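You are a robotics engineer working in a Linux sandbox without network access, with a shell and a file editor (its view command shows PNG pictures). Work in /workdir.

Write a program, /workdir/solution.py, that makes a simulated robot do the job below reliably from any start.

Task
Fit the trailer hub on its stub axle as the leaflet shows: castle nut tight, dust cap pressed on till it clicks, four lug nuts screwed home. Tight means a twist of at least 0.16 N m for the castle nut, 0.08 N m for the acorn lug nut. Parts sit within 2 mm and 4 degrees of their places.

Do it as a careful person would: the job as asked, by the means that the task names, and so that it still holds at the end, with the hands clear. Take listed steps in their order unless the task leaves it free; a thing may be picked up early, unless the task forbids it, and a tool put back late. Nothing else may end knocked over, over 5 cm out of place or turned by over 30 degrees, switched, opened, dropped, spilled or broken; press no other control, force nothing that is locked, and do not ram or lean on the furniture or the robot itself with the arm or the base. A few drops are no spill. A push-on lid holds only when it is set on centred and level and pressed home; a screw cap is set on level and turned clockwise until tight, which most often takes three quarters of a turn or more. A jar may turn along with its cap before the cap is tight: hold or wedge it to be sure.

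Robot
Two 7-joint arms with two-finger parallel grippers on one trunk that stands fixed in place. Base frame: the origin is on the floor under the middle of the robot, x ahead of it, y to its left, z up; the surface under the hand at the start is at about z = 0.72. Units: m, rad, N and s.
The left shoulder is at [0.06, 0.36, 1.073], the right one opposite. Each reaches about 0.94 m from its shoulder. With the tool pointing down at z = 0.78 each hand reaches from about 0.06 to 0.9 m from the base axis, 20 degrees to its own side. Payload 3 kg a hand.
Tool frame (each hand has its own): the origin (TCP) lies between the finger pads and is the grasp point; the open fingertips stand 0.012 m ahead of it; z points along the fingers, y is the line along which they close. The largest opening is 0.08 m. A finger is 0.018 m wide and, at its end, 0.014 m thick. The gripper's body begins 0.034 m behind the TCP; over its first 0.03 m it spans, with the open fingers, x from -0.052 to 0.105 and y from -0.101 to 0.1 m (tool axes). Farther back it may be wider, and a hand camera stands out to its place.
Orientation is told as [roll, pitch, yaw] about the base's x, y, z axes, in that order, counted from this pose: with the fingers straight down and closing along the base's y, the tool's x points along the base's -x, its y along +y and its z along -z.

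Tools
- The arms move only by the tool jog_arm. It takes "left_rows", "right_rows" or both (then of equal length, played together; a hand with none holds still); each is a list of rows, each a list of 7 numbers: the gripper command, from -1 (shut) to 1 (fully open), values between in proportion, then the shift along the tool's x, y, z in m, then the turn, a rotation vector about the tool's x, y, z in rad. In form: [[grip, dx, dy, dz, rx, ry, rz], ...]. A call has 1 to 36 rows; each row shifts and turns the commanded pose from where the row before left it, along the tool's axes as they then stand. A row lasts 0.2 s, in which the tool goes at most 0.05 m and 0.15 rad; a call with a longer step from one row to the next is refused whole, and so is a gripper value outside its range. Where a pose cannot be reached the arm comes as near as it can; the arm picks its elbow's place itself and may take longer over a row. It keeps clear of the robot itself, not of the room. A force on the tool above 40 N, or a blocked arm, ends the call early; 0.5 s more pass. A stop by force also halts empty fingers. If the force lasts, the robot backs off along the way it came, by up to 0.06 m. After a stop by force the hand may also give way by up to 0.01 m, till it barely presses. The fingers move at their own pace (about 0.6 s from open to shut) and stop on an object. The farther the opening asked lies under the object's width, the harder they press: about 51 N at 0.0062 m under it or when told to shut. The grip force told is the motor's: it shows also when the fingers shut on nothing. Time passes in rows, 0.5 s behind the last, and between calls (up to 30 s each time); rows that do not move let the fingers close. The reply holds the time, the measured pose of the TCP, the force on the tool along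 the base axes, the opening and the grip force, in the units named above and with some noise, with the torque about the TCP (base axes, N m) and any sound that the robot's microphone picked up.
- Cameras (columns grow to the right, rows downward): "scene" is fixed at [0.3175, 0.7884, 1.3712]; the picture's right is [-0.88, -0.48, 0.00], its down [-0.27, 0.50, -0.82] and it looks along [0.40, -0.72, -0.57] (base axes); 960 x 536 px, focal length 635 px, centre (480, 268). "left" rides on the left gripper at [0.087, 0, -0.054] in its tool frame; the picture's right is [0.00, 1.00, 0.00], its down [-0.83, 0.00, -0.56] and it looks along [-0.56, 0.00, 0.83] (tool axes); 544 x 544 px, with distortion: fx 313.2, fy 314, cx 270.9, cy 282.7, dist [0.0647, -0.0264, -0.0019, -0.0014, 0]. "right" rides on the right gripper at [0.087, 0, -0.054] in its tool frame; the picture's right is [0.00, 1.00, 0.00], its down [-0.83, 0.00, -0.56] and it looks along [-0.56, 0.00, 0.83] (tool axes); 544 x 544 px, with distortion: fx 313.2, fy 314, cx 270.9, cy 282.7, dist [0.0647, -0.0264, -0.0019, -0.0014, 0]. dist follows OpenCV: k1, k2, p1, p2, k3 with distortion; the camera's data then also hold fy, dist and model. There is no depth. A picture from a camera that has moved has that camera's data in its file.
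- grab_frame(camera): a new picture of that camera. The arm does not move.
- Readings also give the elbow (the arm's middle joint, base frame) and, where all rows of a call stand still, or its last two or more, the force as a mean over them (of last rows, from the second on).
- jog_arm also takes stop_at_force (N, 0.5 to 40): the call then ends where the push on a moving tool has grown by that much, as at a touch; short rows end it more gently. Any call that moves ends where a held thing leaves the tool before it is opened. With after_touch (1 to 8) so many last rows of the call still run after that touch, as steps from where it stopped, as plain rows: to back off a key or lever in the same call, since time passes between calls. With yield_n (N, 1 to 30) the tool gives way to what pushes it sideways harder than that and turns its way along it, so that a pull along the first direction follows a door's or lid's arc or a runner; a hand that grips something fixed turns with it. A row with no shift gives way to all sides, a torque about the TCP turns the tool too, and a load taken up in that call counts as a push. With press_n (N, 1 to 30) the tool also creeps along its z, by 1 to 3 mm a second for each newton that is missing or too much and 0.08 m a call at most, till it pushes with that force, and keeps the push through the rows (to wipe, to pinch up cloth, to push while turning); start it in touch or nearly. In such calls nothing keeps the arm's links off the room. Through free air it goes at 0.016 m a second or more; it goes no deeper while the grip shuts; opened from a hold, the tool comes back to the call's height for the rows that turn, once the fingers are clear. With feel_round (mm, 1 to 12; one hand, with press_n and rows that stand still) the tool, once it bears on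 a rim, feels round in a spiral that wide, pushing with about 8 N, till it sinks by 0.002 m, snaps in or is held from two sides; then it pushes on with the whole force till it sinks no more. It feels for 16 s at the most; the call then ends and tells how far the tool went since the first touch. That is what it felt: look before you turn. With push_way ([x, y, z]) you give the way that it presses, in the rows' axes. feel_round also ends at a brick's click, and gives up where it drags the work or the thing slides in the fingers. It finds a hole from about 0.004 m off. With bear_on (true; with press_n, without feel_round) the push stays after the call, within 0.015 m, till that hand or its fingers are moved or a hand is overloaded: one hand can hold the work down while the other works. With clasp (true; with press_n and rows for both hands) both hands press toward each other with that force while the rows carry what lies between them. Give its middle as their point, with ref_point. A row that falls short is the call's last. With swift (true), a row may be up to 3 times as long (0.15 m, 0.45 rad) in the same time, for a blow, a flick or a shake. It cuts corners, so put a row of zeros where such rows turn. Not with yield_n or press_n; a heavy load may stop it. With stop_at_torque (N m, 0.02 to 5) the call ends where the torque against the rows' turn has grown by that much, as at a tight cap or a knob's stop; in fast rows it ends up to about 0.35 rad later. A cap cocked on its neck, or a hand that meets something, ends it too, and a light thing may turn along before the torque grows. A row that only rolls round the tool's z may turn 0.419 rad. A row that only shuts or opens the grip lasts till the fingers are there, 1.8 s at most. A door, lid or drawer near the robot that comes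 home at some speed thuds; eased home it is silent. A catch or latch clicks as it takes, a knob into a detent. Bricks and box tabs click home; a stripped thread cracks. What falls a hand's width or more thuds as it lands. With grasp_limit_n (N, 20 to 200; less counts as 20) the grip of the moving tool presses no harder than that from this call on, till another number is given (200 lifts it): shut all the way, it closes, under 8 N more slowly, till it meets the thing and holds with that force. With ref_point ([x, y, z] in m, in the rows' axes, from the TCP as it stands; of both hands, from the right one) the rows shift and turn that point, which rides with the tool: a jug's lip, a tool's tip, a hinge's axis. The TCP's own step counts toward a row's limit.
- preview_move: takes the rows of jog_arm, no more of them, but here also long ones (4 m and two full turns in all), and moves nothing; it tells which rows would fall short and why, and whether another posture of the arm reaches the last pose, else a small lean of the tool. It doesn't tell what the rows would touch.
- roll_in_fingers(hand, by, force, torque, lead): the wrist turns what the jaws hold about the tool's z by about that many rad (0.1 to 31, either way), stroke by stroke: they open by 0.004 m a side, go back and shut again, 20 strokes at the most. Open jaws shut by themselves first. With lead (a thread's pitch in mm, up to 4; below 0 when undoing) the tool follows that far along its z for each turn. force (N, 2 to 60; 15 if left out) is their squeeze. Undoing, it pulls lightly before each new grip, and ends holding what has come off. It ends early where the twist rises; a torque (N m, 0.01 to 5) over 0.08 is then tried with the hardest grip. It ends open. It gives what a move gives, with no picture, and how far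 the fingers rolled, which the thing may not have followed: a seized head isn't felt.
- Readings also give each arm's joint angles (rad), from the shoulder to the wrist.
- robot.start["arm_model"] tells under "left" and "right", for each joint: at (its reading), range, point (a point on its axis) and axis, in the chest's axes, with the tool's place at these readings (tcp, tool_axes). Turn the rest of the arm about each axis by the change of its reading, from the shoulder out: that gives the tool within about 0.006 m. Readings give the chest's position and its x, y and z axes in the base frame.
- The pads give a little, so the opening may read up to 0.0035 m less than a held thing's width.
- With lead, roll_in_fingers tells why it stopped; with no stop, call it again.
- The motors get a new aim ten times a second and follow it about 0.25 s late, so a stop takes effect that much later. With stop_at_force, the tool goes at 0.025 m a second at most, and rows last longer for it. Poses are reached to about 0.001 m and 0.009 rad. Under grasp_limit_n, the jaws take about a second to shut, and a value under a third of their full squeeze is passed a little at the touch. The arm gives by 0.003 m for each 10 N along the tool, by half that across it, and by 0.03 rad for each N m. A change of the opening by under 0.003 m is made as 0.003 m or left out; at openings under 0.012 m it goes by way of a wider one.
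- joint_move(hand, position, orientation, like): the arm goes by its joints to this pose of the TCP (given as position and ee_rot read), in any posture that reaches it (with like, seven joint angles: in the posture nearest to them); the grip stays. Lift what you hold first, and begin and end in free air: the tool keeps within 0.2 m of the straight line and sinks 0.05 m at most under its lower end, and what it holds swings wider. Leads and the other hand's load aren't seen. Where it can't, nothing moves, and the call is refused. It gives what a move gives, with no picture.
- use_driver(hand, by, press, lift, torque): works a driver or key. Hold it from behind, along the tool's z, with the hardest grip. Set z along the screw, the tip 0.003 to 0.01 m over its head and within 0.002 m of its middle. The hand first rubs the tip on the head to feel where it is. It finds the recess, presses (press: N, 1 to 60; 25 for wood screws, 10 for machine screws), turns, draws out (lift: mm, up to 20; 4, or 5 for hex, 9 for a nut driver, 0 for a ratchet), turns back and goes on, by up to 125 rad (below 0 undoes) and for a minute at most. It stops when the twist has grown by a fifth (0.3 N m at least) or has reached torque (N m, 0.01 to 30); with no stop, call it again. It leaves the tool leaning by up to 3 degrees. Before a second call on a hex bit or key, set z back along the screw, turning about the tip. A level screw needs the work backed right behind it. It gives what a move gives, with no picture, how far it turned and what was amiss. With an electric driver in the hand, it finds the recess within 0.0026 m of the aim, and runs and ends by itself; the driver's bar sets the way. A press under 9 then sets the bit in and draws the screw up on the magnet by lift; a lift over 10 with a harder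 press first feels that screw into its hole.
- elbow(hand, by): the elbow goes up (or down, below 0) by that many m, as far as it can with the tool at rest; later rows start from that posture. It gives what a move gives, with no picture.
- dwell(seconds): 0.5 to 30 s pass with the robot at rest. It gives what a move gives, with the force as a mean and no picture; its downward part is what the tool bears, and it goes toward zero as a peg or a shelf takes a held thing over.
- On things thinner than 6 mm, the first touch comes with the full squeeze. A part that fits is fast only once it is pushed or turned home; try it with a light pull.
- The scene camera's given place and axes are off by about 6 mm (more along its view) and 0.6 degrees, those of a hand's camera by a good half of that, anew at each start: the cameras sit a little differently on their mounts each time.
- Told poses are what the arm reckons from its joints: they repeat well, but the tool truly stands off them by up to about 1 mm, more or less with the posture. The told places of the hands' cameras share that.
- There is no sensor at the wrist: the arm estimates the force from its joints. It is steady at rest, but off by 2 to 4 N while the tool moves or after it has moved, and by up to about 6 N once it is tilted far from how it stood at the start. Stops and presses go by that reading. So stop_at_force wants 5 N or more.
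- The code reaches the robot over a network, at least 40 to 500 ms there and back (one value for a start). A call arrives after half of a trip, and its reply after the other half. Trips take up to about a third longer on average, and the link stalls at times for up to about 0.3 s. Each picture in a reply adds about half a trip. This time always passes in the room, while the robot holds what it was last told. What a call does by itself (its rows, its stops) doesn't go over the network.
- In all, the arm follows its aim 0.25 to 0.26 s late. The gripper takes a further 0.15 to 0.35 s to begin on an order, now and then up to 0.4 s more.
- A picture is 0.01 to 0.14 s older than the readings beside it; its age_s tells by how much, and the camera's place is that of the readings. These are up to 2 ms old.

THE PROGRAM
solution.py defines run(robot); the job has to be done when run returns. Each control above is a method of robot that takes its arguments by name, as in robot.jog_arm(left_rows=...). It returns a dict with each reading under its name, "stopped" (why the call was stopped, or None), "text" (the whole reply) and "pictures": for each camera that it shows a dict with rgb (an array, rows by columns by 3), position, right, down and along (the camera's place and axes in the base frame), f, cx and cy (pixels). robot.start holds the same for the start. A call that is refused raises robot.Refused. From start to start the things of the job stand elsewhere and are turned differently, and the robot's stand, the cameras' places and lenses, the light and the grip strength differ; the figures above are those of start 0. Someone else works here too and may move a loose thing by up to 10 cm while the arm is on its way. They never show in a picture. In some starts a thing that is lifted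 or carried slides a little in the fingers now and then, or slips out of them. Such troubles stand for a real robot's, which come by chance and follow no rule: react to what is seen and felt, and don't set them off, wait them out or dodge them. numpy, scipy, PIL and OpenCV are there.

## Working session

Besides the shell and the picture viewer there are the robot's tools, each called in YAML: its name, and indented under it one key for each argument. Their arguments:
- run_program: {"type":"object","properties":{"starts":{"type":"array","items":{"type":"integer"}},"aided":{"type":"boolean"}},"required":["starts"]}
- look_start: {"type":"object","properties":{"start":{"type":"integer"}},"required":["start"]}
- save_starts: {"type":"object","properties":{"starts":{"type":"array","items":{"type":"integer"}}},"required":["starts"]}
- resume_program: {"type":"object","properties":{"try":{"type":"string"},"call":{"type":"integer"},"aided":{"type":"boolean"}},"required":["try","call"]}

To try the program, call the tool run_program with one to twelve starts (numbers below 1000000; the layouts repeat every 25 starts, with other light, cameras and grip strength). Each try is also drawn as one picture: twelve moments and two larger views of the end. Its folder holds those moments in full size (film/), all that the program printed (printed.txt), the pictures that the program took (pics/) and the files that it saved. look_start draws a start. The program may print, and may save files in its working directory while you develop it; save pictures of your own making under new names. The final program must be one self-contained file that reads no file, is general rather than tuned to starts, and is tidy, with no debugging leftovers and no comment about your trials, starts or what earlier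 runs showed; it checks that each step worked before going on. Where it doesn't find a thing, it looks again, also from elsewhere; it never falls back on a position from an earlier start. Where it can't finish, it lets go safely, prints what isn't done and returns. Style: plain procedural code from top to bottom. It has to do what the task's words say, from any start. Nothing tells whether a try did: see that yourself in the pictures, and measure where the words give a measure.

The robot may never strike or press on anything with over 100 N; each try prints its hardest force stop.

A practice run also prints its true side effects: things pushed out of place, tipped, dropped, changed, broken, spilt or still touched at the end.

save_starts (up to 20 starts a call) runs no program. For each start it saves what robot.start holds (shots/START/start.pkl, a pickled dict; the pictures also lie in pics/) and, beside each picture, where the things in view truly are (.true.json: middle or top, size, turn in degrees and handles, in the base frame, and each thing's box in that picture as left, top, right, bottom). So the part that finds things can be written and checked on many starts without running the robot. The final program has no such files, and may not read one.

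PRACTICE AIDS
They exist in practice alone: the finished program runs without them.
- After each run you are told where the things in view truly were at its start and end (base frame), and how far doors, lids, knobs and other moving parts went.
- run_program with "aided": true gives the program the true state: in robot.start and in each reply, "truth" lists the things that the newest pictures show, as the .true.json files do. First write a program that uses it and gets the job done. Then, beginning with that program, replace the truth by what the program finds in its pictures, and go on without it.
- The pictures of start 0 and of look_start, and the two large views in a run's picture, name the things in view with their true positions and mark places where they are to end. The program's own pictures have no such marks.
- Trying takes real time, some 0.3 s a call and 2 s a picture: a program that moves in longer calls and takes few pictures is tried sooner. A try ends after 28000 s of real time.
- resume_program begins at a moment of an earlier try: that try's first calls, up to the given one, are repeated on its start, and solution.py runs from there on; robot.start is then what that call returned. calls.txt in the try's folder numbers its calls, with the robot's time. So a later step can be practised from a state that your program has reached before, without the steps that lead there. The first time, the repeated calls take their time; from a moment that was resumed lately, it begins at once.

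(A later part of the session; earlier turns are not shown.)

View /workdir/v/a.png

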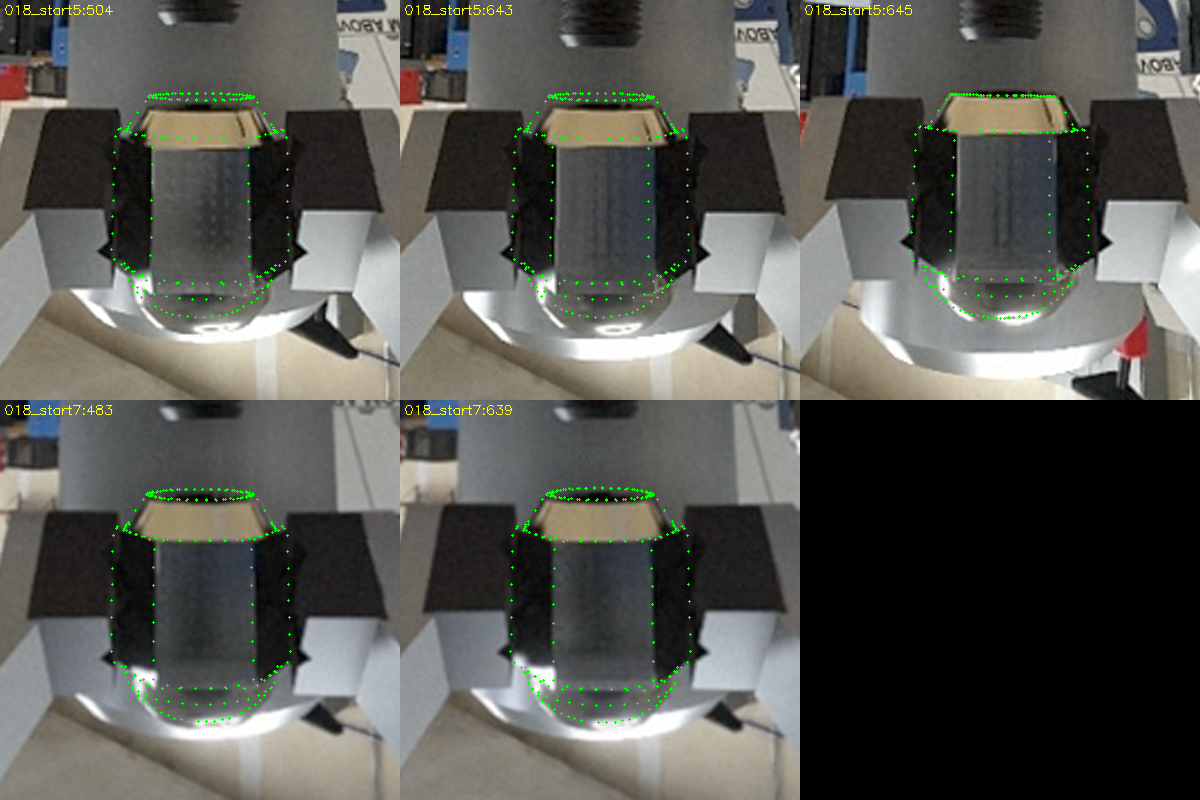

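```bash
cd /workdir; ls; wc -l src/*.py; cat mk.sh; cat src/a_head.py src/b_motion.py src/c_plan.py
```

```text
__pycache__
base.py
corr30.pkl
dev.py
ds.py
ed.py
exp
full.py
full_old.py
geo.py
lay.py
lg.sh
mk.sh
mont.py
odd.py
pics
recal.pkl
runs
sheet.py
shots
sight.pkl
solution.py
src
start0
t1.py
t10.py
t11.py
t12.py
t13.py
t14.py
t15.py
t16.py
t17.py
t18.py
t19.py
t2.py
t20.py
t21.py
t22.py
t3.py
t4.py
t5.py
t6.py
t7.py
t8.py
t9.py
t_a.txt
tune.py
v
vw.py
   60 src/a_head.py
  132 src/b_motion.py
  107 src/c_plan.py
  144 src/d_camera.py
   82 src/e_shapes.py
  101 src/f_fit.py
  126 src/g_find.py
  104 src/h_things.py
  268 src/i_grasp.py
  168 src/j_mount.py
  148 src/k_lugs.py
   50 src/l_run.py
 1490 total
#!/bin/bash
# mk.sh EXPERIMENT : solution.py = src + dev + experiment
cd /workdir; cat src/*.py > full.py; cat full.py dev.py $1 > solution.py; python -c "import ast;ast.parse(open('solution.py').read())"; wc -l full.py
"""Fit the trailer hub on its stub axle, in the order of the leaflet.

All places are in the board's frame: its origin is the point of the board's top under the axle, its
axes are those of the robot's base. A pose is a pair of a place and a matrix of axes.
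"""
from types import SimpleNamespace

import cv2
import numpy as np
from scipy.optimize import least_squares
from scipy.spatial import ConvexHull
from scipy.spatial.transform import Rotation

MM = 0.001
DEG = np.pi / 180
UP = np.array([0.0, 0.0, 1.0])
CHANCE = np.random.default_rng(0)

# The robot.
TOOL_DOWN = np.diag([-1.0, 1.0, -1.0])
SHOULDER = {"left": np.array([0.06, 0.36, 1.073]), "right": np.array([0.06, -0.36, 1.073])}
PARKING = {"left": np.array([0.45, 0.5, 1.05]), "right": np.array([0.45, -0.5, 1.05])}
YAW_MIDDLE = {"left": -45 * DEG, "right": 45 * DEG}
UPPER_ARM, FOREARM, WRIST_OFFSET, HAND_LENGTH = 0.3266, 0.3928, 0.088, 0.207
CAMERA_PLACE = np.array([87, 0, -54]) * MM
CAMERA_AXIS = np.array([-0.5631, 0.0, 0.8264])
FINGERTIP = 12.2 * MM
FULL_OPENING = 80 * MM

# The fixture.
BOARD_HEIGHT = 0.732
PLATE_HOLES = np.array([[x, y, 10] for x in (-55, 55) for y in (-70, 70)]) * MM
PEGS = {"seal": (-105, 165), "inner bearing": (-105, 245), "outer bearing": (-105, -165), "washer": (-105, -245)}
# Upright solids in mm: middle x and y, half length and width, radius of the corners, top.
FIXTURE = np.array([[0, 0, 2000, 2000, 0, -12],      # table
                    [-10, 0, 170, 365, 0, 0],        # board
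                    [152.5, 0, 7.5, 365, 0, 16],     # rail
                    [0, 0, 70, 85, 0, 10],           # axle plate
                    [0, 0, 0, 0, 22, 36],            # shoulder of the axle
                    [0, 0, 0, 0, 12.5, 126],         # spindle
                    [-105, 165, 0, 0, 21, 13], [-105, 245, 0, 0, 18, 16],
                    [-105, -165, 0, 0, 18, 16], [-105, -245, 0, 0, 15, 13]]) * MM
# The room that loose parts may take up: any part, and the small ones.
ANY_PART = np.array([[0, 0, 200, 420, 0, 80]]) * MM
LITTER = np.array([[0, 0, 2000, 2000, 0, 22]]) * MM

# The parts. In mm: the width between the fingers, the least and most height of the grip over the middle, how far
# aside of the pads the middle may be, and its height once fitted. Then the steps in degrees at which the fingers meet
# it squarely, the grip's force, and the share of its outline that has to show in pictures.
PARTS = {kind: SimpleNamespace(width=width * MM, low=low * MM, high=high * MM, aside=aside * MM, seat=seat * MM,
                               step=step, force=force, share=share)
         for kind, width, low, high, aside, seat, step, force, share in (
             ("seal", 50, 3, 10.5, 7, 33, 15, 20, 0.22),
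             ("inner bearing", 45, 0, 7.5, 7, 43.5, 15, 45, 0.22),
             ("hub", 58, 27, 30, 15, 69, 90, 70, 0.2),
             ("outer bearing", 45, 10, 13, 7, 103, 15, 30, 0.22),
             ("washer", 38, 8.3, 11.5, 7, 111.5, 15, 20, 0.22),
             ("castle nut", 30, 6, 12, 11, 121, 60, 40, 0.15),
             ("dust cap", 57, 5, 12.5, 9, 118, 15, 20, 0.2),
             ("lug nut", 21, 2.5, 10, 7.5, 77.5, 90, 40, 0.15))}


# ---------------------------------------------------------------- poses and motion

def turn(vector):
    return Rotation.from_rotvec(vector).as_matrix()


def unit(vector):
    return vector / np.maximum(np.linalg.norm(vector, axis=-1, keepdims=True), 1e-12)


def heading(angle):
    return np.array([np.cos(angle), np.sin(angle), 0.0])


def wrapped(angle, period=2 * np.pi):
    return (angle + period / 2) % period - period / 2


def attitude(yaw, pitch=0.0):
    """Axes of the tool. A positive pitch lowers the camera and points the fingers along the yaw."""
    angles = np.stack(np.broadcast_arrays(yaw, np.negative(pitch)), -1)
    return Rotation.from_euler("ZY", angles).as_matrix() @ TOOL_DOWN


def yaw_middle(arm, place):
    out = place - arm.shoulder
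    return YAW_MIDDLE[arm.name] + np.arctan2(out[..., 1], out[..., 0])


def lean_and_yaw(arm, place, axes):
    """Split tool axes into a lean from the vertical and a yaw that lies in the wrist's range."""
    hinge = np.cross(-UP, axes[..., 2])
    lean = unit(hinge) * np.arccos(np.clip(-axes[..., 2:, 2], -1, 1))
    level = turn(-lean) @ axes @ TOOL_DOWN
    middle = yaw_middle(arm, place)
    return lean, middle + wrapped(np.arctan2(level[..., 1, 0], level[..., 0, 0]) - middle)


def route(arm, start, goal, step=40 * MM, angle=0.14):
    """Poses on the straight way from one pose to another, one for each row."""
    lean0, yaw0 = lean_and_yaw(arm, *start)
    lean1, yaw1 = lean_and_yaw(arm, *goal)
    swing = np.linalg.norm(lean1 - lean0) + abs(yaw1 - yaw0)
    count = max(1, int(np.ceil(max(np.linalg.norm(goal[0] - start[0]) / step, swing / angle))))
    shares = np.arange(1, count + 1)[:, None] / count
    axes = turn(lean0 + (lean1 - lean0) * shares) @ attitude(yaw0 + (yaw1 - yaw0) * shares[:, 0])
    return list(zip(start[0] + (goal[0] - start[0]) * shares, axes))


def take_reading(arm, reply):
    arm.place = np.array(reply[arm.name + "_position"]) - arm.origin
    arm.axes = Rotation.from_euler("xyz", reply[arm.name + "_ee_rot"]).as_matrix() @ TOOL_DOWN
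    arm.force = np.array(reply[arm.name + "_force"])
    arm.width = reply[arm.name + "_width"]
    arm.text = reply["text"]
    arm.stopped = reply["stopped"]


def make_arm(robot, name):
    arm = SimpleNamespace(robot=robot, name=name, opening=FULL_OPENING, held=None, mount=np.zeros(6),
                          origin=np.zeros(3), shoulder=SHOULDER[name])
    take_reading(arm, robot.start)
    arm.aim = (arm.place, arm.axes)
    return arm


def set_origin(arm, origin):
    """Tell the arm where the board's frame lies by its own reckoning."""
    change = origin - arm.origin
    arm.origin, arm.shoulder, arm.place = origin, arm.shoulder - change, arm.place - change
    arm.aim = (arm.aim[0] - change, arm.aim[1])


def rows_along(start, poses, openings):
    rows = []
    for (place, axes), opening in zip(poses, openings):
        offset = start[1].T @ (place - start[0])
        swing = Rotation.from_matrix(start[1].T @ axes).as_rotvec()
        rows.append([float(np.clip(2 * opening / FULL_OPENING - 1, -1, 1)), *offset.tolist(), *swing.tolist()])
        start = (place, axes)
    return rows


def follow(arm, poses, openings=None, **options):
    """Run the tool through the poses. True when it got to the last one."""
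    openings = openings or [arm.opening] * len(poses)
    for first in range(0, len(poses), 36):
        batch = poses[first:first + 36]
        rows = rows_along(arm.aim, batch, openings[first:first + 36])
        take_reading(arm, arm.robot.jog_arm(**{arm.name + "_rows": rows}, **options))
        arm.opening = openings[first + len(batch) - 1]
        if "on the row's line" in (arm.stopped or ""):
            way = unit(batch[-1][0] - arm.aim[0])
            arm.aim = (arm.aim[0] + way * (way @ (arm.place - arm.aim[0])), arm.aim[1])
            return False
        if arm.stopped or "out of reach" in arm.text:
            arm.aim = (arm.place, arm.axes)
            return False
        arm.aim = batch[-1]
    return True


def true_up(arm, share):
    """Take a share of the arm's error of pose into account, so that the next move makes up for it."""
    place, axes = arm.aim
    swing = Rotation.from_matrix(arm.axes @ axes.T).as_rotvec()
    arm.aim = (place + share * (arm.place - place), turn(share * swing) @ axes)


def can_follow(arm, poses):
    """Ask the robot whether the arm gets through the poses, without moving it."""
    poses = poses[::-max(2, len(poses) // 30 + 1)][::-1]
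    try:
        reply = arm.robot.preview_move(**{arm.name + "_rows": rows_along(arm.aim, poses, [arm.opening] * len(poses))})
    except arm.robot.Refused:
        return False
    return "would fall short" not in reply["text"]


def move(arm, place, axes=None, step=40 * MM, angle=0.14, **options):
    goal = (np.array(place, float), arm.aim[1] if axes is None else axes)
    return follow(arm, route(arm, arm.aim, goal, step, angle), **options)


def shift(arm, offset, **options):
    return move(arm, arm.aim[0] + offset, **options)


def set_fingers(arm, opening, **options):
    return follow(arm, [arm.aim], [opening], **options)


# ---------------------------------------------------------------- reach and room

def strain(arm, places, axes):
    """How awkward tool poses are for the arm: 0 when easy, infinite beyond its reach or its wrist's range."""
    pointing = axes[..., 2]
    out = places - HAND_LENGTH * pointing - arm.shoulder
    wrist = out - WRIST_OFFSET * unit(out - np.sum(out * pointing, -1, keepdims=True) * pointing)
    distance = np.linalg.norm(wrist, axis=-1)
    spare = UPPER_ARM + FOREARM - distance
    corner = np.arccos(np.clip((distance ** 2 + FOREARM ** 2 - UPPER_ARM ** 2) / (2 * distance * FOREARM), -1, 1))
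    slope = (np.arcsin(wrist[..., 2] / distance) - corner - 12 * DEG)[..., None]
    forearm = unit(wrist * [1, 1, 0]) * np.cos(slope) + UP * np.sin(slope)
    bend = np.arccos(np.clip(np.sum(forearm * pointing, -1), -1, 1))
    twist = np.abs(lean_and_yaw(arm, places, axes)[1] - yaw_middle(arm, places))
    cost = (np.maximum(0, 1 - spare / (30 * MM)) + np.maximum(0, 1 - bend / (25 * DEG))
            + np.maximum(0, twist / (30 * DEG) - 4))
    return np.where((spare > 5 * MM) & (twist < 152 * DEG), cost, np.inf)


def block(x, y, z, spacing):
    """Points on the surface of a block that is given by its spans in mm."""
    ticks = [np.linspace(low, high, int((high - low) / spacing) + 2) for low, high in (x, y, z)]
    grid = np.stack(np.meshgrid(*ticks), -1).reshape(-1, 3)
    return grid[((grid == grid.min(0)) | (grid == grid.max(0))).any(1)] * MM


FINGER_BLOCKS = [block((-9, 9), (0, 14), (-7, 12.2), 7), block((-10, 10), (8, 20), (-15, -8), 13),
                 block((-10.5, 10.5), (11, 26), (-34, -21), 16)]
HAND_POINTS = np.concatenate([block((-20, 20), (-101, 101), (-50, -34), 17),       # palm
                              block((-32, 32), (-101, 101), (-95, -60), 36),
                              block((-55, -40), (-18, 18), (-70, -45), 26),        # plug
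                              block((72, 108), (-18, 18), (-80, -45), 19),         # camera
                              block((-45, 60), (-45, 45), (-240, -110), 46)])      # wrist


def finger_points(opening):
    """Points of both fingers, for one opening or for many."""
    finger = np.concatenate(FINGER_BLOCKS) + np.multiply.outer(opening, [[0, 0.5, 0]])
    return np.concatenate([finger, finger * [1, -1, 1]], -2)


def placed(points, places, axes):
    """Points of a thing's own frame, for one pose of it or for many."""
    return places[..., None, :] + points @ np.swapaxes(axes, -1, -2)


def clearance(points, solids):
    """How far the nearest of the points keeps from the solids and the leaflet; negative inside them."""
    x, y, z = np.moveaxis(points, -1, 0)
    least = np.maximum(np.maximum(180 * MM + 0.35 * z - x, np.abs(y) - 0.3), z - 0.26)
    for middle_x, middle_y, half_x, half_y, radius, top in solids:
        out_x, out_y = np.abs(x - middle_x) - half_x, np.abs(y - middle_y) - half_y
        beside = (np.hypot(np.maximum(out_x, 0), np.maximum(out_y, 0))
                  + np.minimum(np.maximum(out_x, out_y), 0) - radius)
        gap = np.hypot(np.maximum(beside, 0), np.maximum(z - top, 0)) + np.minimum(np.maximum(beside, z - top), 0)
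        least = np.minimum(least, gap)
    return least.min(-1)


def solids_of(job, without=None):
    """Everything that a hand has to keep clear of."""
    return np.concatenate([FIXTURE, job.unknown] + [thing.solids for thing in job.loose + job.fitted
                                                    if thing is not without])


def plan_way(arm, solids, goal, margin=12 * MM):
    """The lowest free way to a pose: up, across and down. None when there is none."""
    body = np.concatenate([HAND_POINTS, finger_points(max(arm.width, arm.opening))]
                          + ([] if arm.held is None else [placed(SHAPES[arm.held.kind].shell, *arm.held.pose)]))
    solids = np.concatenate([solids, LITTER])
    step = 40 * MM if arm.held is None else 30 * MM
    start = arm.aim
    middle = (start[0] + goal[0]) / 2
    for drawn_in in (0, 80 * MM):
        for height in np.arange(max(start[0][2], goal[0][2]), 0.42, 12 * MM):
            stops = [(np.append(place[:2], height), axes) for place, axes in (start, goal)]
            if drawn_in:
                via = route(arm, *stops)
                stops.insert(1, (np.append(middle[:2] - [drawn_in, 0], height), via[len(via) // 2][1]))
            across = [pose for leg in zip(stops, stops[1:]) for pose in route(arm, *leg, step)]
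            places, axes = (np.array(column) for column in zip(*across))
            if clearance(placed(body, places, axes), solids).min() < margin:
                continue
            if not np.isfinite(strain(arm, places[len(places) // 4:], axes[len(places) // 4:])).all():
                break
            rise = route(arm, start, stops[0], step) if height > start[0][2] + MM else []
            sink = route(arm, stops[-1], goal, step) if height > goal[0][2] + MM else []
            return rise + across + sink
    return None


def travel(arm, solids, goal, **options):
    way = plan_way(arm, solids, goal, **options)
    if way is None or not can_follow(arm, way) or not follow(arm, way):
        return False
    true_up(arm, 0.3)
    return True


def park(job, arm):
    """Take a hand out of the way."""
    goal = (PARKING[arm.name] - arm.origin, attitude(0.0))
    if np.linalg.norm(arm.place - goal[0]) > 20 * MM and not travel(arm, solids_of(job), goal):
        move(arm, np.append(arm.aim[0][:2], max(arm.aim[0][2], 0.25)))
        move(arm, *goal)
```

```bash
cd /workdir; cat src/d_camera.py src/e_shapes.py src/f_fit.py
```

```text
# ---------------------------------------------------------------- cameras

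def straightened(picture):
    """A picture of a hand's camera with its lens's distortion taken out."""
    lens = np.array([[picture["f"], 0, picture["cx"]], [0, picture["fy"], picture["cy"]], [0, 0, 1]])
    rgb, bend = np.ascontiguousarray(picture["rgb"]), np.array(picture["dist"], float)
    maps = cv2.initUndistortRectifyMap(lens, bend, None, lens, rgb.shape[1::-1], cv2.CV_32FC1)
    filled = cv2.remap(np.ones(rgb.shape[:2], np.uint8), *maps, cv2.INTER_NEAREST)
    return dict(picture, rgb=cv2.remap(rgb, *maps, cv2.INTER_CUBIC), lens=lens, filled=filled)


def make_view(picture, mount, origin):
    """A picture with its camera's pose, corrected by the error of the mount (a shift and a turn)."""
    told = Rotation.from_matrix(np.array([picture["right"], picture["down"], picture["along"]]).T).as_matrix()
    return SimpleNamespace(picture=picture, rgb=picture["rgb"], matrix=told @ turn(mount[3:]) @ picture["lens"].T,
                           place=np.array(picture["position"]) + told @ mount[:3] - origin)


def project(view, points):
    """Pixel columns and rows of points; those behind the camera land far outside the picture."""
    rays = (points - view.place) @ view.matrix
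    return rays[..., :2] / np.maximum(rays[..., 2:], 1e-4)


def flat_map(view, image, corner, size, cell):
    """An image of the view laid onto a level plane: rows run along x, columns along y."""
    steps = np.stack(np.meshgrid(np.arange(size[0]), np.arange(size[1]), [0], indexing="ij"), -1)[:, :, 0]
    pixels = project(view, corner + steps * cell).astype(np.float32)
    return cv2.remap(image, pixels[..., 0], pixels[..., 1], cv2.INTER_LINEAR)


def snap(arm):
    picture = straightened(arm.robot.grab_frame(camera=arm.name)["pictures"][arm.name])
    view = make_view(picture, arm.mount, arm.origin)
    add_edges(view, arm.place, arm.axes, arm.width)
    return view


def look_at(job, arm, target, distance, count, earlier=(), subject=None):
    """Pictures of a place from sides that differ as much as the arm and the things around allow."""
    park(job, job.right if arm is job.left else job.left)
    solids = solids_of(job)
    yaws, pitches, ranges = (grid.ravel() for grid in np.meshgrid(
        np.arange(-180, 180, 20) * DEG, np.array([-30, -15, 0, 15]) * DEG, distance * np.array([1, 1.25, 1.6])))
    axes = attitude(yaws, pitches)
    sights = axes @ CAMERA_AXIS
    places = target - axes @ CAMERA_PLACE - ranges[:, None] * sights
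    cost = 0.3 * strain(arm, places, axes) + 1.2 * (ranges / distance - 1)
    body = np.concatenate([HAND_POINTS, finger_points(FULL_OPENING)])
    cost[clearance(placed(body, places, axes), solids) < 15 * MM] = np.inf
    rays = target - sights[:, None] * np.arange(25, 160, 8)[:, None] * MM
    cost += np.clip(1 - clearance(rays, solids_of(job, subject)) / (10 * MM), 0, 1)
    views = []
    while len(views) < count and np.isfinite(cost).any():
        others = np.array([unit(target - view.place) for view in [*earlier, *views]]).reshape(-1, 3)
        apart = np.arccos(np.clip(sights @ others.T, -1, 1)).min(1, initial=45 * DEG)
        swing = np.abs(lean_and_yaw(arm, places, axes)[1] - lean_and_yaw(arm, *arm.aim)[1])
        best = np.argmin(cost + 0.12 * swing - 1.6 * apart + 0.3 * np.abs(sights[:, 2] + 0.85))
        cost[best] = np.inf
        arm.opening = FULL_OPENING
        if travel(arm, solids, (places[best], axes[best])):
            views.append(snap(arm))
    return views


def find_plate(pictures):
    """Where the blue axle plate lies in the base frame, with wood all round it; None if it doesn't show."""
    corner, size, cell = np.array([0.35, -0.6, BOARD_HEIGHT + 10 * MM]), (200, 300), 4 * MM
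    plate, wood = np.zeros(size), np.zeros(size)
    for picture in pictures:
        view = make_view(picture, np.zeros(6), np.zeros(3))
        red, _, blue = np.moveaxis(flat_map(view, view.rgb, corner, size, cell).astype(np.float32), -1, 0)
        plate += blue > 1.25 * red + 5
        wood += red > 1.15 * blue + 5
    plate, wood = (votes / np.maximum(plate + wood, 1) for votes in (plate, wood))
    inside = cv2.blur(plate, (43, 35))
    around = (cv2.blur(wood, (55, 47)) * 55 * 47 - cv2.blur(wood, (43, 35)) * 43 * 35) / (55 * 47 - 43 * 35)
    row, column = np.unravel_index(np.argmax(inside * around), size)
    if inside[row, column] * around[row, column] < 0.4:
        return None
    return corner + [row * cell, column * cell, -10 * MM]


def find_holes(view, search):
    """Pixel places of those holes of the axle plate that show clearly, by their numbers."""
    cell = 0.25 * MM
    half = int(search / cell) + 32
    radius = np.hypot(*np.mgrid[-32:33, -32:33]) * cell
    inner, outer = radius < 4 * MM, (radius > 6 * MM) & (radius < 8 * MM)
    found = {}
    for number, hole in enumerate(PLATE_HOLES):
        corner = hole - [half * cell, half * cell, 0]
        patch = flat_map(view, view.rgb, corner, (2 * half + 1,) * 2, cell).astype(np.float32)
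        blue = cv2.GaussianBlur(np.maximum(patch[..., 2] - 0.5 * patch[..., 0], 0), (0, 0), 1.5)
        ring = cv2.erode(blue, outer.astype(np.uint8)) - cv2.filter2D(blue, -1, inner / inner.sum())
        row, column = np.unravel_index(ring[32:-32, 32:-32].argmax(), (2 * half - 63,) * 2)
        near = blue[row:row + 65, column:column + 65]
        plate, dark = np.median(near[outer]), np.median(near[inner])
        weight = np.clip((plate - near) / max(plate - dark, 1) * 3 - 1, 0, 1) * (radius < 6.5 * MM)
        size = np.sqrt(weight.sum() / np.pi) * cell
        if ring[row + 32, column + 32] > 8 and dark < 0.6 * plate and 4.2 * MM < size < 5.8 * MM:
            middle = (np.mgrid[:65, :65] * weight).sum((1, 2)) / weight.sum() + [row, column]
            found[number] = project(view, corner + np.append(middle * cell, 0))
    return found


def solve_mount(sightings, origin):
    """The camera's mount error and the board's origin that explain the sightings of the holes best."""
    def misfit(values):
        mount, place = values[:6], np.append(values[6:], BOARD_HEIGHT)
        errors = [project(make_view(picture, mount, place), PLATE_HOLES[list(holes)]) - list(holes.values())
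                  for picture, holes in sightings if holes]
        return np.concatenate([np.concatenate(errors).ravel() / 0.3, mount[:3] / (4 * MM), mount[3:] / (0.4 * DEG)])

    fit = least_squares(misfit, np.r_[np.zeros(6), origin[:2]], loss="soft_l1", f_scale=2, x_scale=MM)
    return fit.x[:6], np.append(fit.x[6:], BOARD_HEIGHT), 0.3 * np.median(np.abs(fit.fun[:-6]))


def calibrate(job, arm):
    """Learn from the holes of the axle plate how the hand's camera sits and where the axle stands.

    Gives the views that it took, or none where it doesn't succeed.
    """
    views = []
    for count, distance in ((6, 0.28), (3, 0.34), (3, 0.25)):
        views += look_at(job, arm, 30 * MM * UP, distance, count, views)
        origin = find_plate([view.picture for view in views])
        if origin is None:
            continue
        set_origin(arm, origin)
        for search in (18 * MM, 3 * MM):
            sightings = [(view.picture, find_holes(make_view(view.picture, arm.mount, arm.origin), search))
                         for view in views]
            seen, error = sum(len(holes) for _, holes in sightings), np.inf
            if seen >= 6:
                arm.mount, origin, error = solve_mount(sightings, arm.origin)
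                set_origin(arm, origin)
        if seen >= 16 and error < 0.5:
            for view in views:
                vars(view).update(vars(make_view(view.picture, arm.mount, arm.origin)))
            return views
    return []


# ---------------------------------------------------------------- shapes of the parts

def loft(profile, middle=(0, 0), spin=0.0, squash=1.0, count=36):
    """Rings of points for a profile of (radius, height) or (radius, height, sides) in mm.

    The profile runs outward along the bottom, up the outside and back down the bore.
    """
    angles = np.arange(count) * 2 * np.pi / count
    rings = []
    for radius, height, *sides in profile:
        radii = radius / np.cos(wrapped(angles - np.pi / 2, 2 * np.pi / sides[0])) if sides else radius
        rings.append(np.stack([middle[0] + radii * np.cos(angles), middle[1] + squash * radii * np.sin(angles),
                               np.full(count, height)], -1))
    return np.array(rings) @ turn([0, 0, spin * DEG]).T * MM


def crown_tooth(middle):
    """Rings of points for one of the teeth between the castle nut's slots."""
    angles = (middle + np.array([-20, -7, 7, 20])) * DEG
    face = np.array([14.4 * heading(angle) for angle in angles] + [9.6 * heading(angle) for angle in angles[::-1]])
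    core = np.broadcast_to(face.mean(0), face.shape)
    return np.array([core + 3.2 * UP, face + 3.2 * UP, face + 7.5 * UP, core + 7.5 * UP]) * MM


def make_shape(lofts):
    """Edges and a voxel model of a solid. Each edge keeps the normals of the two faces that meet in it."""
    corners = np.concatenate([rings.reshape(-1, 3) for rings in lofts])
    radius = np.linalg.norm(corners, axis=1).max()
    cell = max(0.4 * MM, radius / 70)
    half = int(radius / cell) + 2
    voxels = np.zeros((2 * half,) * 3, np.uint8)
    edges = []
    for rings in lofts:
        ahead, above = np.roll(rings, -1, 1), np.roll(rings, -1, 0)
        normals = unit(np.cross(np.roll(ahead, -1, 0) - rings, above - ahead))
        for ends, others, level in ((ahead, np.roll(normals, 1, 0), True), (above, np.roll(normals, 1, 1), False)):
            agreement = np.sum(normals * others, -1)
            sharp = (agreement < 0.93) | ((agreement > 0.99999) & level)
            edges.append(np.dstack([rings, ends, normals, others, sharp]).reshape(-1, 13))
        for layer, height in enumerate((np.arange(2 * half) - half + 0.5) * cell):
            cuts = [low + (high - low) * (height - low[0, 2]) / (high[0, 2] - low[0, 2])
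                    for low, high in zip(rings, above) if (low[0, 2] < height) != (high[0, 2] < height)]
            outlines = [np.int32(16 * (cut[:, :2] / cell + half - 0.5)) for cut in cuts]
            voxels[layer] |= cv2.fillPoly(np.zeros_like(voxels[layer]), outlines, 1, shift=4) if cuts else 0
    edges = np.concatenate(edges)
    lengths = np.linalg.norm(edges[:, 3:6] - edges[:, :3], axis=1)
    pieces = np.ceil(lengths / (radius / 7)).astype(int) * (lengths > 0.2 * MM)
    shares = np.concatenate([(np.arange(count) + 0.5) / count for count in pieces if count])[:, None]
    edges, lengths = np.repeat(edges, pieces, 0), np.repeat(lengths / np.maximum(pieces, 1), pieces)
    along = edges[:, 3:6] - edges[:, :3]
    points, normals = edges[:, :3] + along * shares, np.array([edges[:, 6:9], edges[:, 9:12]])
    hull = corners[ConvexHull(corners).vertices]
    return SimpleNamespace(points=points, steps=unit(along) * lengths[:, None], sharp=edges[:, 12] > 0,
                           normals=normals, offsets=np.sum(normals * points, -1), voxels=voxels, cell=cell,
                           hull=hull, shell=hull[::len(hull) // 60 + 1], radius=radius, foot=-hull[:, 2].min())


# Each shape stands as it is fitted, with its middle at the origin.
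CONE = [(13.3, -7), (20, -7), (20, -6.3), (22.5, -6.3), (22.5, -5.2), (19.7, 5.2), (19.7, 6), (17, 6), (17, 7),
        (13.3, 7)]
SEAL = loft([(15.7, -3), (20, -3), (25, -3), (25, 3), (20, 3), (15.7, 3)])
SQUEEZED_SEAL = make_shape([SEAL * [1.08, 0.92, 1]])
SHAPES = {
    "seal": make_shape([SEAL]),
    "inner bearing": make_shape([loft(CONE)]),
    "outer bearing": make_shape([loft([(radius, -height) for radius, height in CONE[::-1]])]),
    "washer": make_shape([loft([(9.8, -1.5), (19, -1.5), (19, 1.5), (9.8, 1.5)])]),
    "hub": make_shape([loft([(26, -38), (30.3, -38), (30.3, -13.5), (29, -5.5), (29, 30), (25.5, 30), (26, 37.5),
                             (23, 37.5), (20.3, 26.5), (16.5, 26.5), (16.5, -20), (26, -20)])]
                      + [loft([(1, -13.5), (65.6, -13.5), (65.6, -5.5), (1, -5.5)], spin=spin, squash=0.5, count=72)
                         for spin in (45, 135)]
                      + [loft([(0, -5.5), (6, -5.5), (6, 11.5), (0, 11.5)], (50.8, 0), spin, count=18)
                         for spin in (45, 135, 225, 315)]),
    "castle nut": make_shape([loft([(9.6, -7.5), (15, -7.5, 6), (15, 3.2, 6), (9.6, 3.2)])]
                             + [crown_tooth(middle) for middle in range(30, 360, 60)]),
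    "dust cap": make_shape([loft([(26.5, -17.5), (29, -17.5), (29, -16.2), (28, -16.2), (28, 11.6), (23, 16.8),
                                  (0, 16.8), (0, 15), (22, 15), (26.5, 10)])]),
    "lug nut": make_shape([loft([(6.9, -14), (7.5, -14), (10.5, -9.5), (10.5, -9.5, 6), (10.5, 7.5, 6), (10.4, 7.5),
                                 (9.9, 9.5), (8.4, 11.3), (6.1, 12.8), (3.2, 13.7), (0, 14), (0, 6), (6.9, 6)])]),
}


# ---------------------------------------------------------------- fitting shapes to pictures

BLURS = (0.8, 1.7, 3.4)
CHANCE_SHARE = 0.1


def add_edges(view, place, axes, width):
    """Give a view its thin edges, each with a strength and a direction, and the mask of what can be seen."""
    brightness = float(np.median(view.rgb[136:408, 136:408].max(2)))
    image = np.sqrt((cv2.GaussianBlur(view.rgb.astype(np.float32), (0, 0), 0.9) + 8) / (brightness + 8))
    view.light = image.max(2) ** 2
    slope_x, slope_y = (cv2.Sobel(image, cv2.CV_32F, *order, scale=1 / 8) for order in ((1, 0), (0, 1)))
    xx, yy, xy = ((a * b).mean(2) for a, b in ((slope_x, slope_x), (slope_y, slope_y), (slope_x, slope_y)))
    view.direction = 0.5 * np.arctan2(2 * xy, xx - yy)
    slope = np.sqrt(np.hypot(xx - yy, 2 * xy))
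    rows, columns = np.indices(slope.shape, dtype=np.float32)
    sides = [cv2.remap(slope, columns + way * np.cos(view.direction), rows + way * np.sin(view.direction),
                       cv2.INTER_LINEAR, borderMode=cv2.BORDER_REPLICATE) for way in (-1, 1)]
    view.strength = (slope >= np.maximum(*sides)) * slope ** 2 / (slope ** 2 + 0.014 ** 2)
    view.open = cv2.erode(view.picture["filled"], np.ones((9, 9), np.uint8))
    view.open[-20:] = 0
    for points in FINGER_BLOCKS:
        for side in (1, -1):
            hide(view, placed((points + [0, width / 2, 0]) * [1, side, 1], place, axes))


def hide(view, points):
    """Leave out of a view what lies within the outline of the points."""
    cv2.fillConvexPoly(view.open, cv2.convexHull(np.int32(project(view, points).clip(-2000, 2000))), 0)
    view.fields = {}


def edge_field(view, level):
    """The edges, blurred, as harmonics of their direction; a clear straight edge gives about 1000."""
    if level not in view.fields:
        field = np.dstack([view.strength * view.open * wave(order * view.direction)
                           for order in (2, 4) for wave in (np.cos, np.sin)])
        view.fields[level] = np.int16(cv2.GaussianBlur(field, (0, 0), BLURS[level]) * 2507 * BLURS[level])
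    return view.fields[level]


def outline(shape, pose, view, most):
    """Points of the shape that show as edges in the view, their lengths in pixels and their harmonics."""
    eye = (view.place - pose[0]) @ pose[1]
    facing = shape.normals @ eye > shape.offsets
    chosen = np.flatnonzero(facing.any(0) & (shape.sharp | ~facing.all(0)))
    stride = len(chosen) // most + 1
    chosen = chosen[::stride]
    lifted = shape.points[chosen] + 1.5 * shape.cell * unit(shape.normals[:, chosen].sum(0))
    march = lifted[:, None] + unit(eye - lifted)[:, None] * (shape.radius * np.linspace(0.1, 1.3, 16) ** 2)[:, None]
    cells = np.clip(march / shape.cell + len(shape.voxels) / 2, 0, len(shape.voxels) - 1).astype(int)
    chosen = chosen[~shape.voxels[cells[..., 2], cells[..., 1], cells[..., 0]].any(1)]
    points = shape.points[chosen]
    pixels, ends = project(view, placed(np.array([points, points + shape.steps[chosen]]), *pose))
    step = (ends - pixels).clip(-50, 50)
    across = np.arctan2(step[:, 0], -step[:, 1])
    harmonics = np.stack([wave(order * across) for order in (2, 4) for wave in (np.cos, np.sin)], -1)
    return points, np.float32(stride * np.linalg.norm(step, axis=1)), np.float32(harmonics)


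def support(shape, pose, views, level, places, axes, most=1000):
    """For many poses near one: how many pixels of the shape's outline lie on edges, and how many can be seen.

    Edges that all run one way count for little: they belong to the board or the rail.
    """
    found, whole = np.zeros(len(places)), np.ones(len(places))
    for view in views:
        points, lengths, harmonics = outline(shape, pose, view, most)
        rays = (np.float32(view.matrix.T @ axes) @ np.float32(points.T)
                + np.float32((places - view.place) @ view.matrix)[..., None])
        pixels = [rays[:, 0] / np.maximum(rays[:, 2], 1e-4), rays[:, 1] / np.maximum(rays[:, 2], 1e-4)]
        far = np.linalg.norm(view.place - pose[0]) > 6 * shape.radius + 0.13
        values = cv2.remap(edge_field(view, max(level - far, 0)), *pixels, cv2.INTER_LINEAR)
        on_edges = np.clip(np.einsum("pnk,nk->pn", np.float32(values), harmonics) / 2000, -0.3, 1) * lengths
        found += on_edges.sum(1) - 0.8 * np.linalg.norm(on_edges @ harmonics[:, :2], axis=1)
        whole += cv2.remap(view.open, *pixels, cv2.INTER_NEAREST) @ lengths
    return found, whole


def refine(shape, pose, views, reach, swing, levels=(2, 2, 1, 1, 1, 0, 0, 0, 0), frame=np.eye(3)):
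    """Move a pose onto the edges, by about reach along the frame's axes and about swing round them."""
    spread = np.diag(np.r_[np.broadcast_to(reach, 3), np.broadcast_to(swing, 3)])
    mean, scatter, best = np.zeros(6), np.eye(6), pose

    def poses_of(steps):
        change = steps @ spread
        return pose[0] + change[..., :3] @ frame.T, turn(change[..., 3:] @ frame.T) @ pose[1]

    for level in levels:
        draws = CHANCE.standard_normal((60, 6)) @ np.linalg.cholesky(scatter).T
        steps = mean + np.concatenate([draws, -draws])
        found, whole = support(shape, best, views, level, *poses_of(steps))
        merit = (found - CHANCE_SHARE * whole) / whole.mean() - 0.002 * np.sum(steps ** 2, 1)
        elite = steps[np.argsort(-merit)[:12]]
        scatter = 0.75 * (elite - mean).T @ (elite - mean) / len(elite) + 0.12 * scatter
        mean = elite.mean(0)
        best = poses_of(mean)
    (found,), (whole,) = support(shape, best, views, levels[-1], best[0][None], best[1][None])
    return SimpleNamespace(pose=best, share=found / whole, score=found - CHANCE_SHARE * whole)
```

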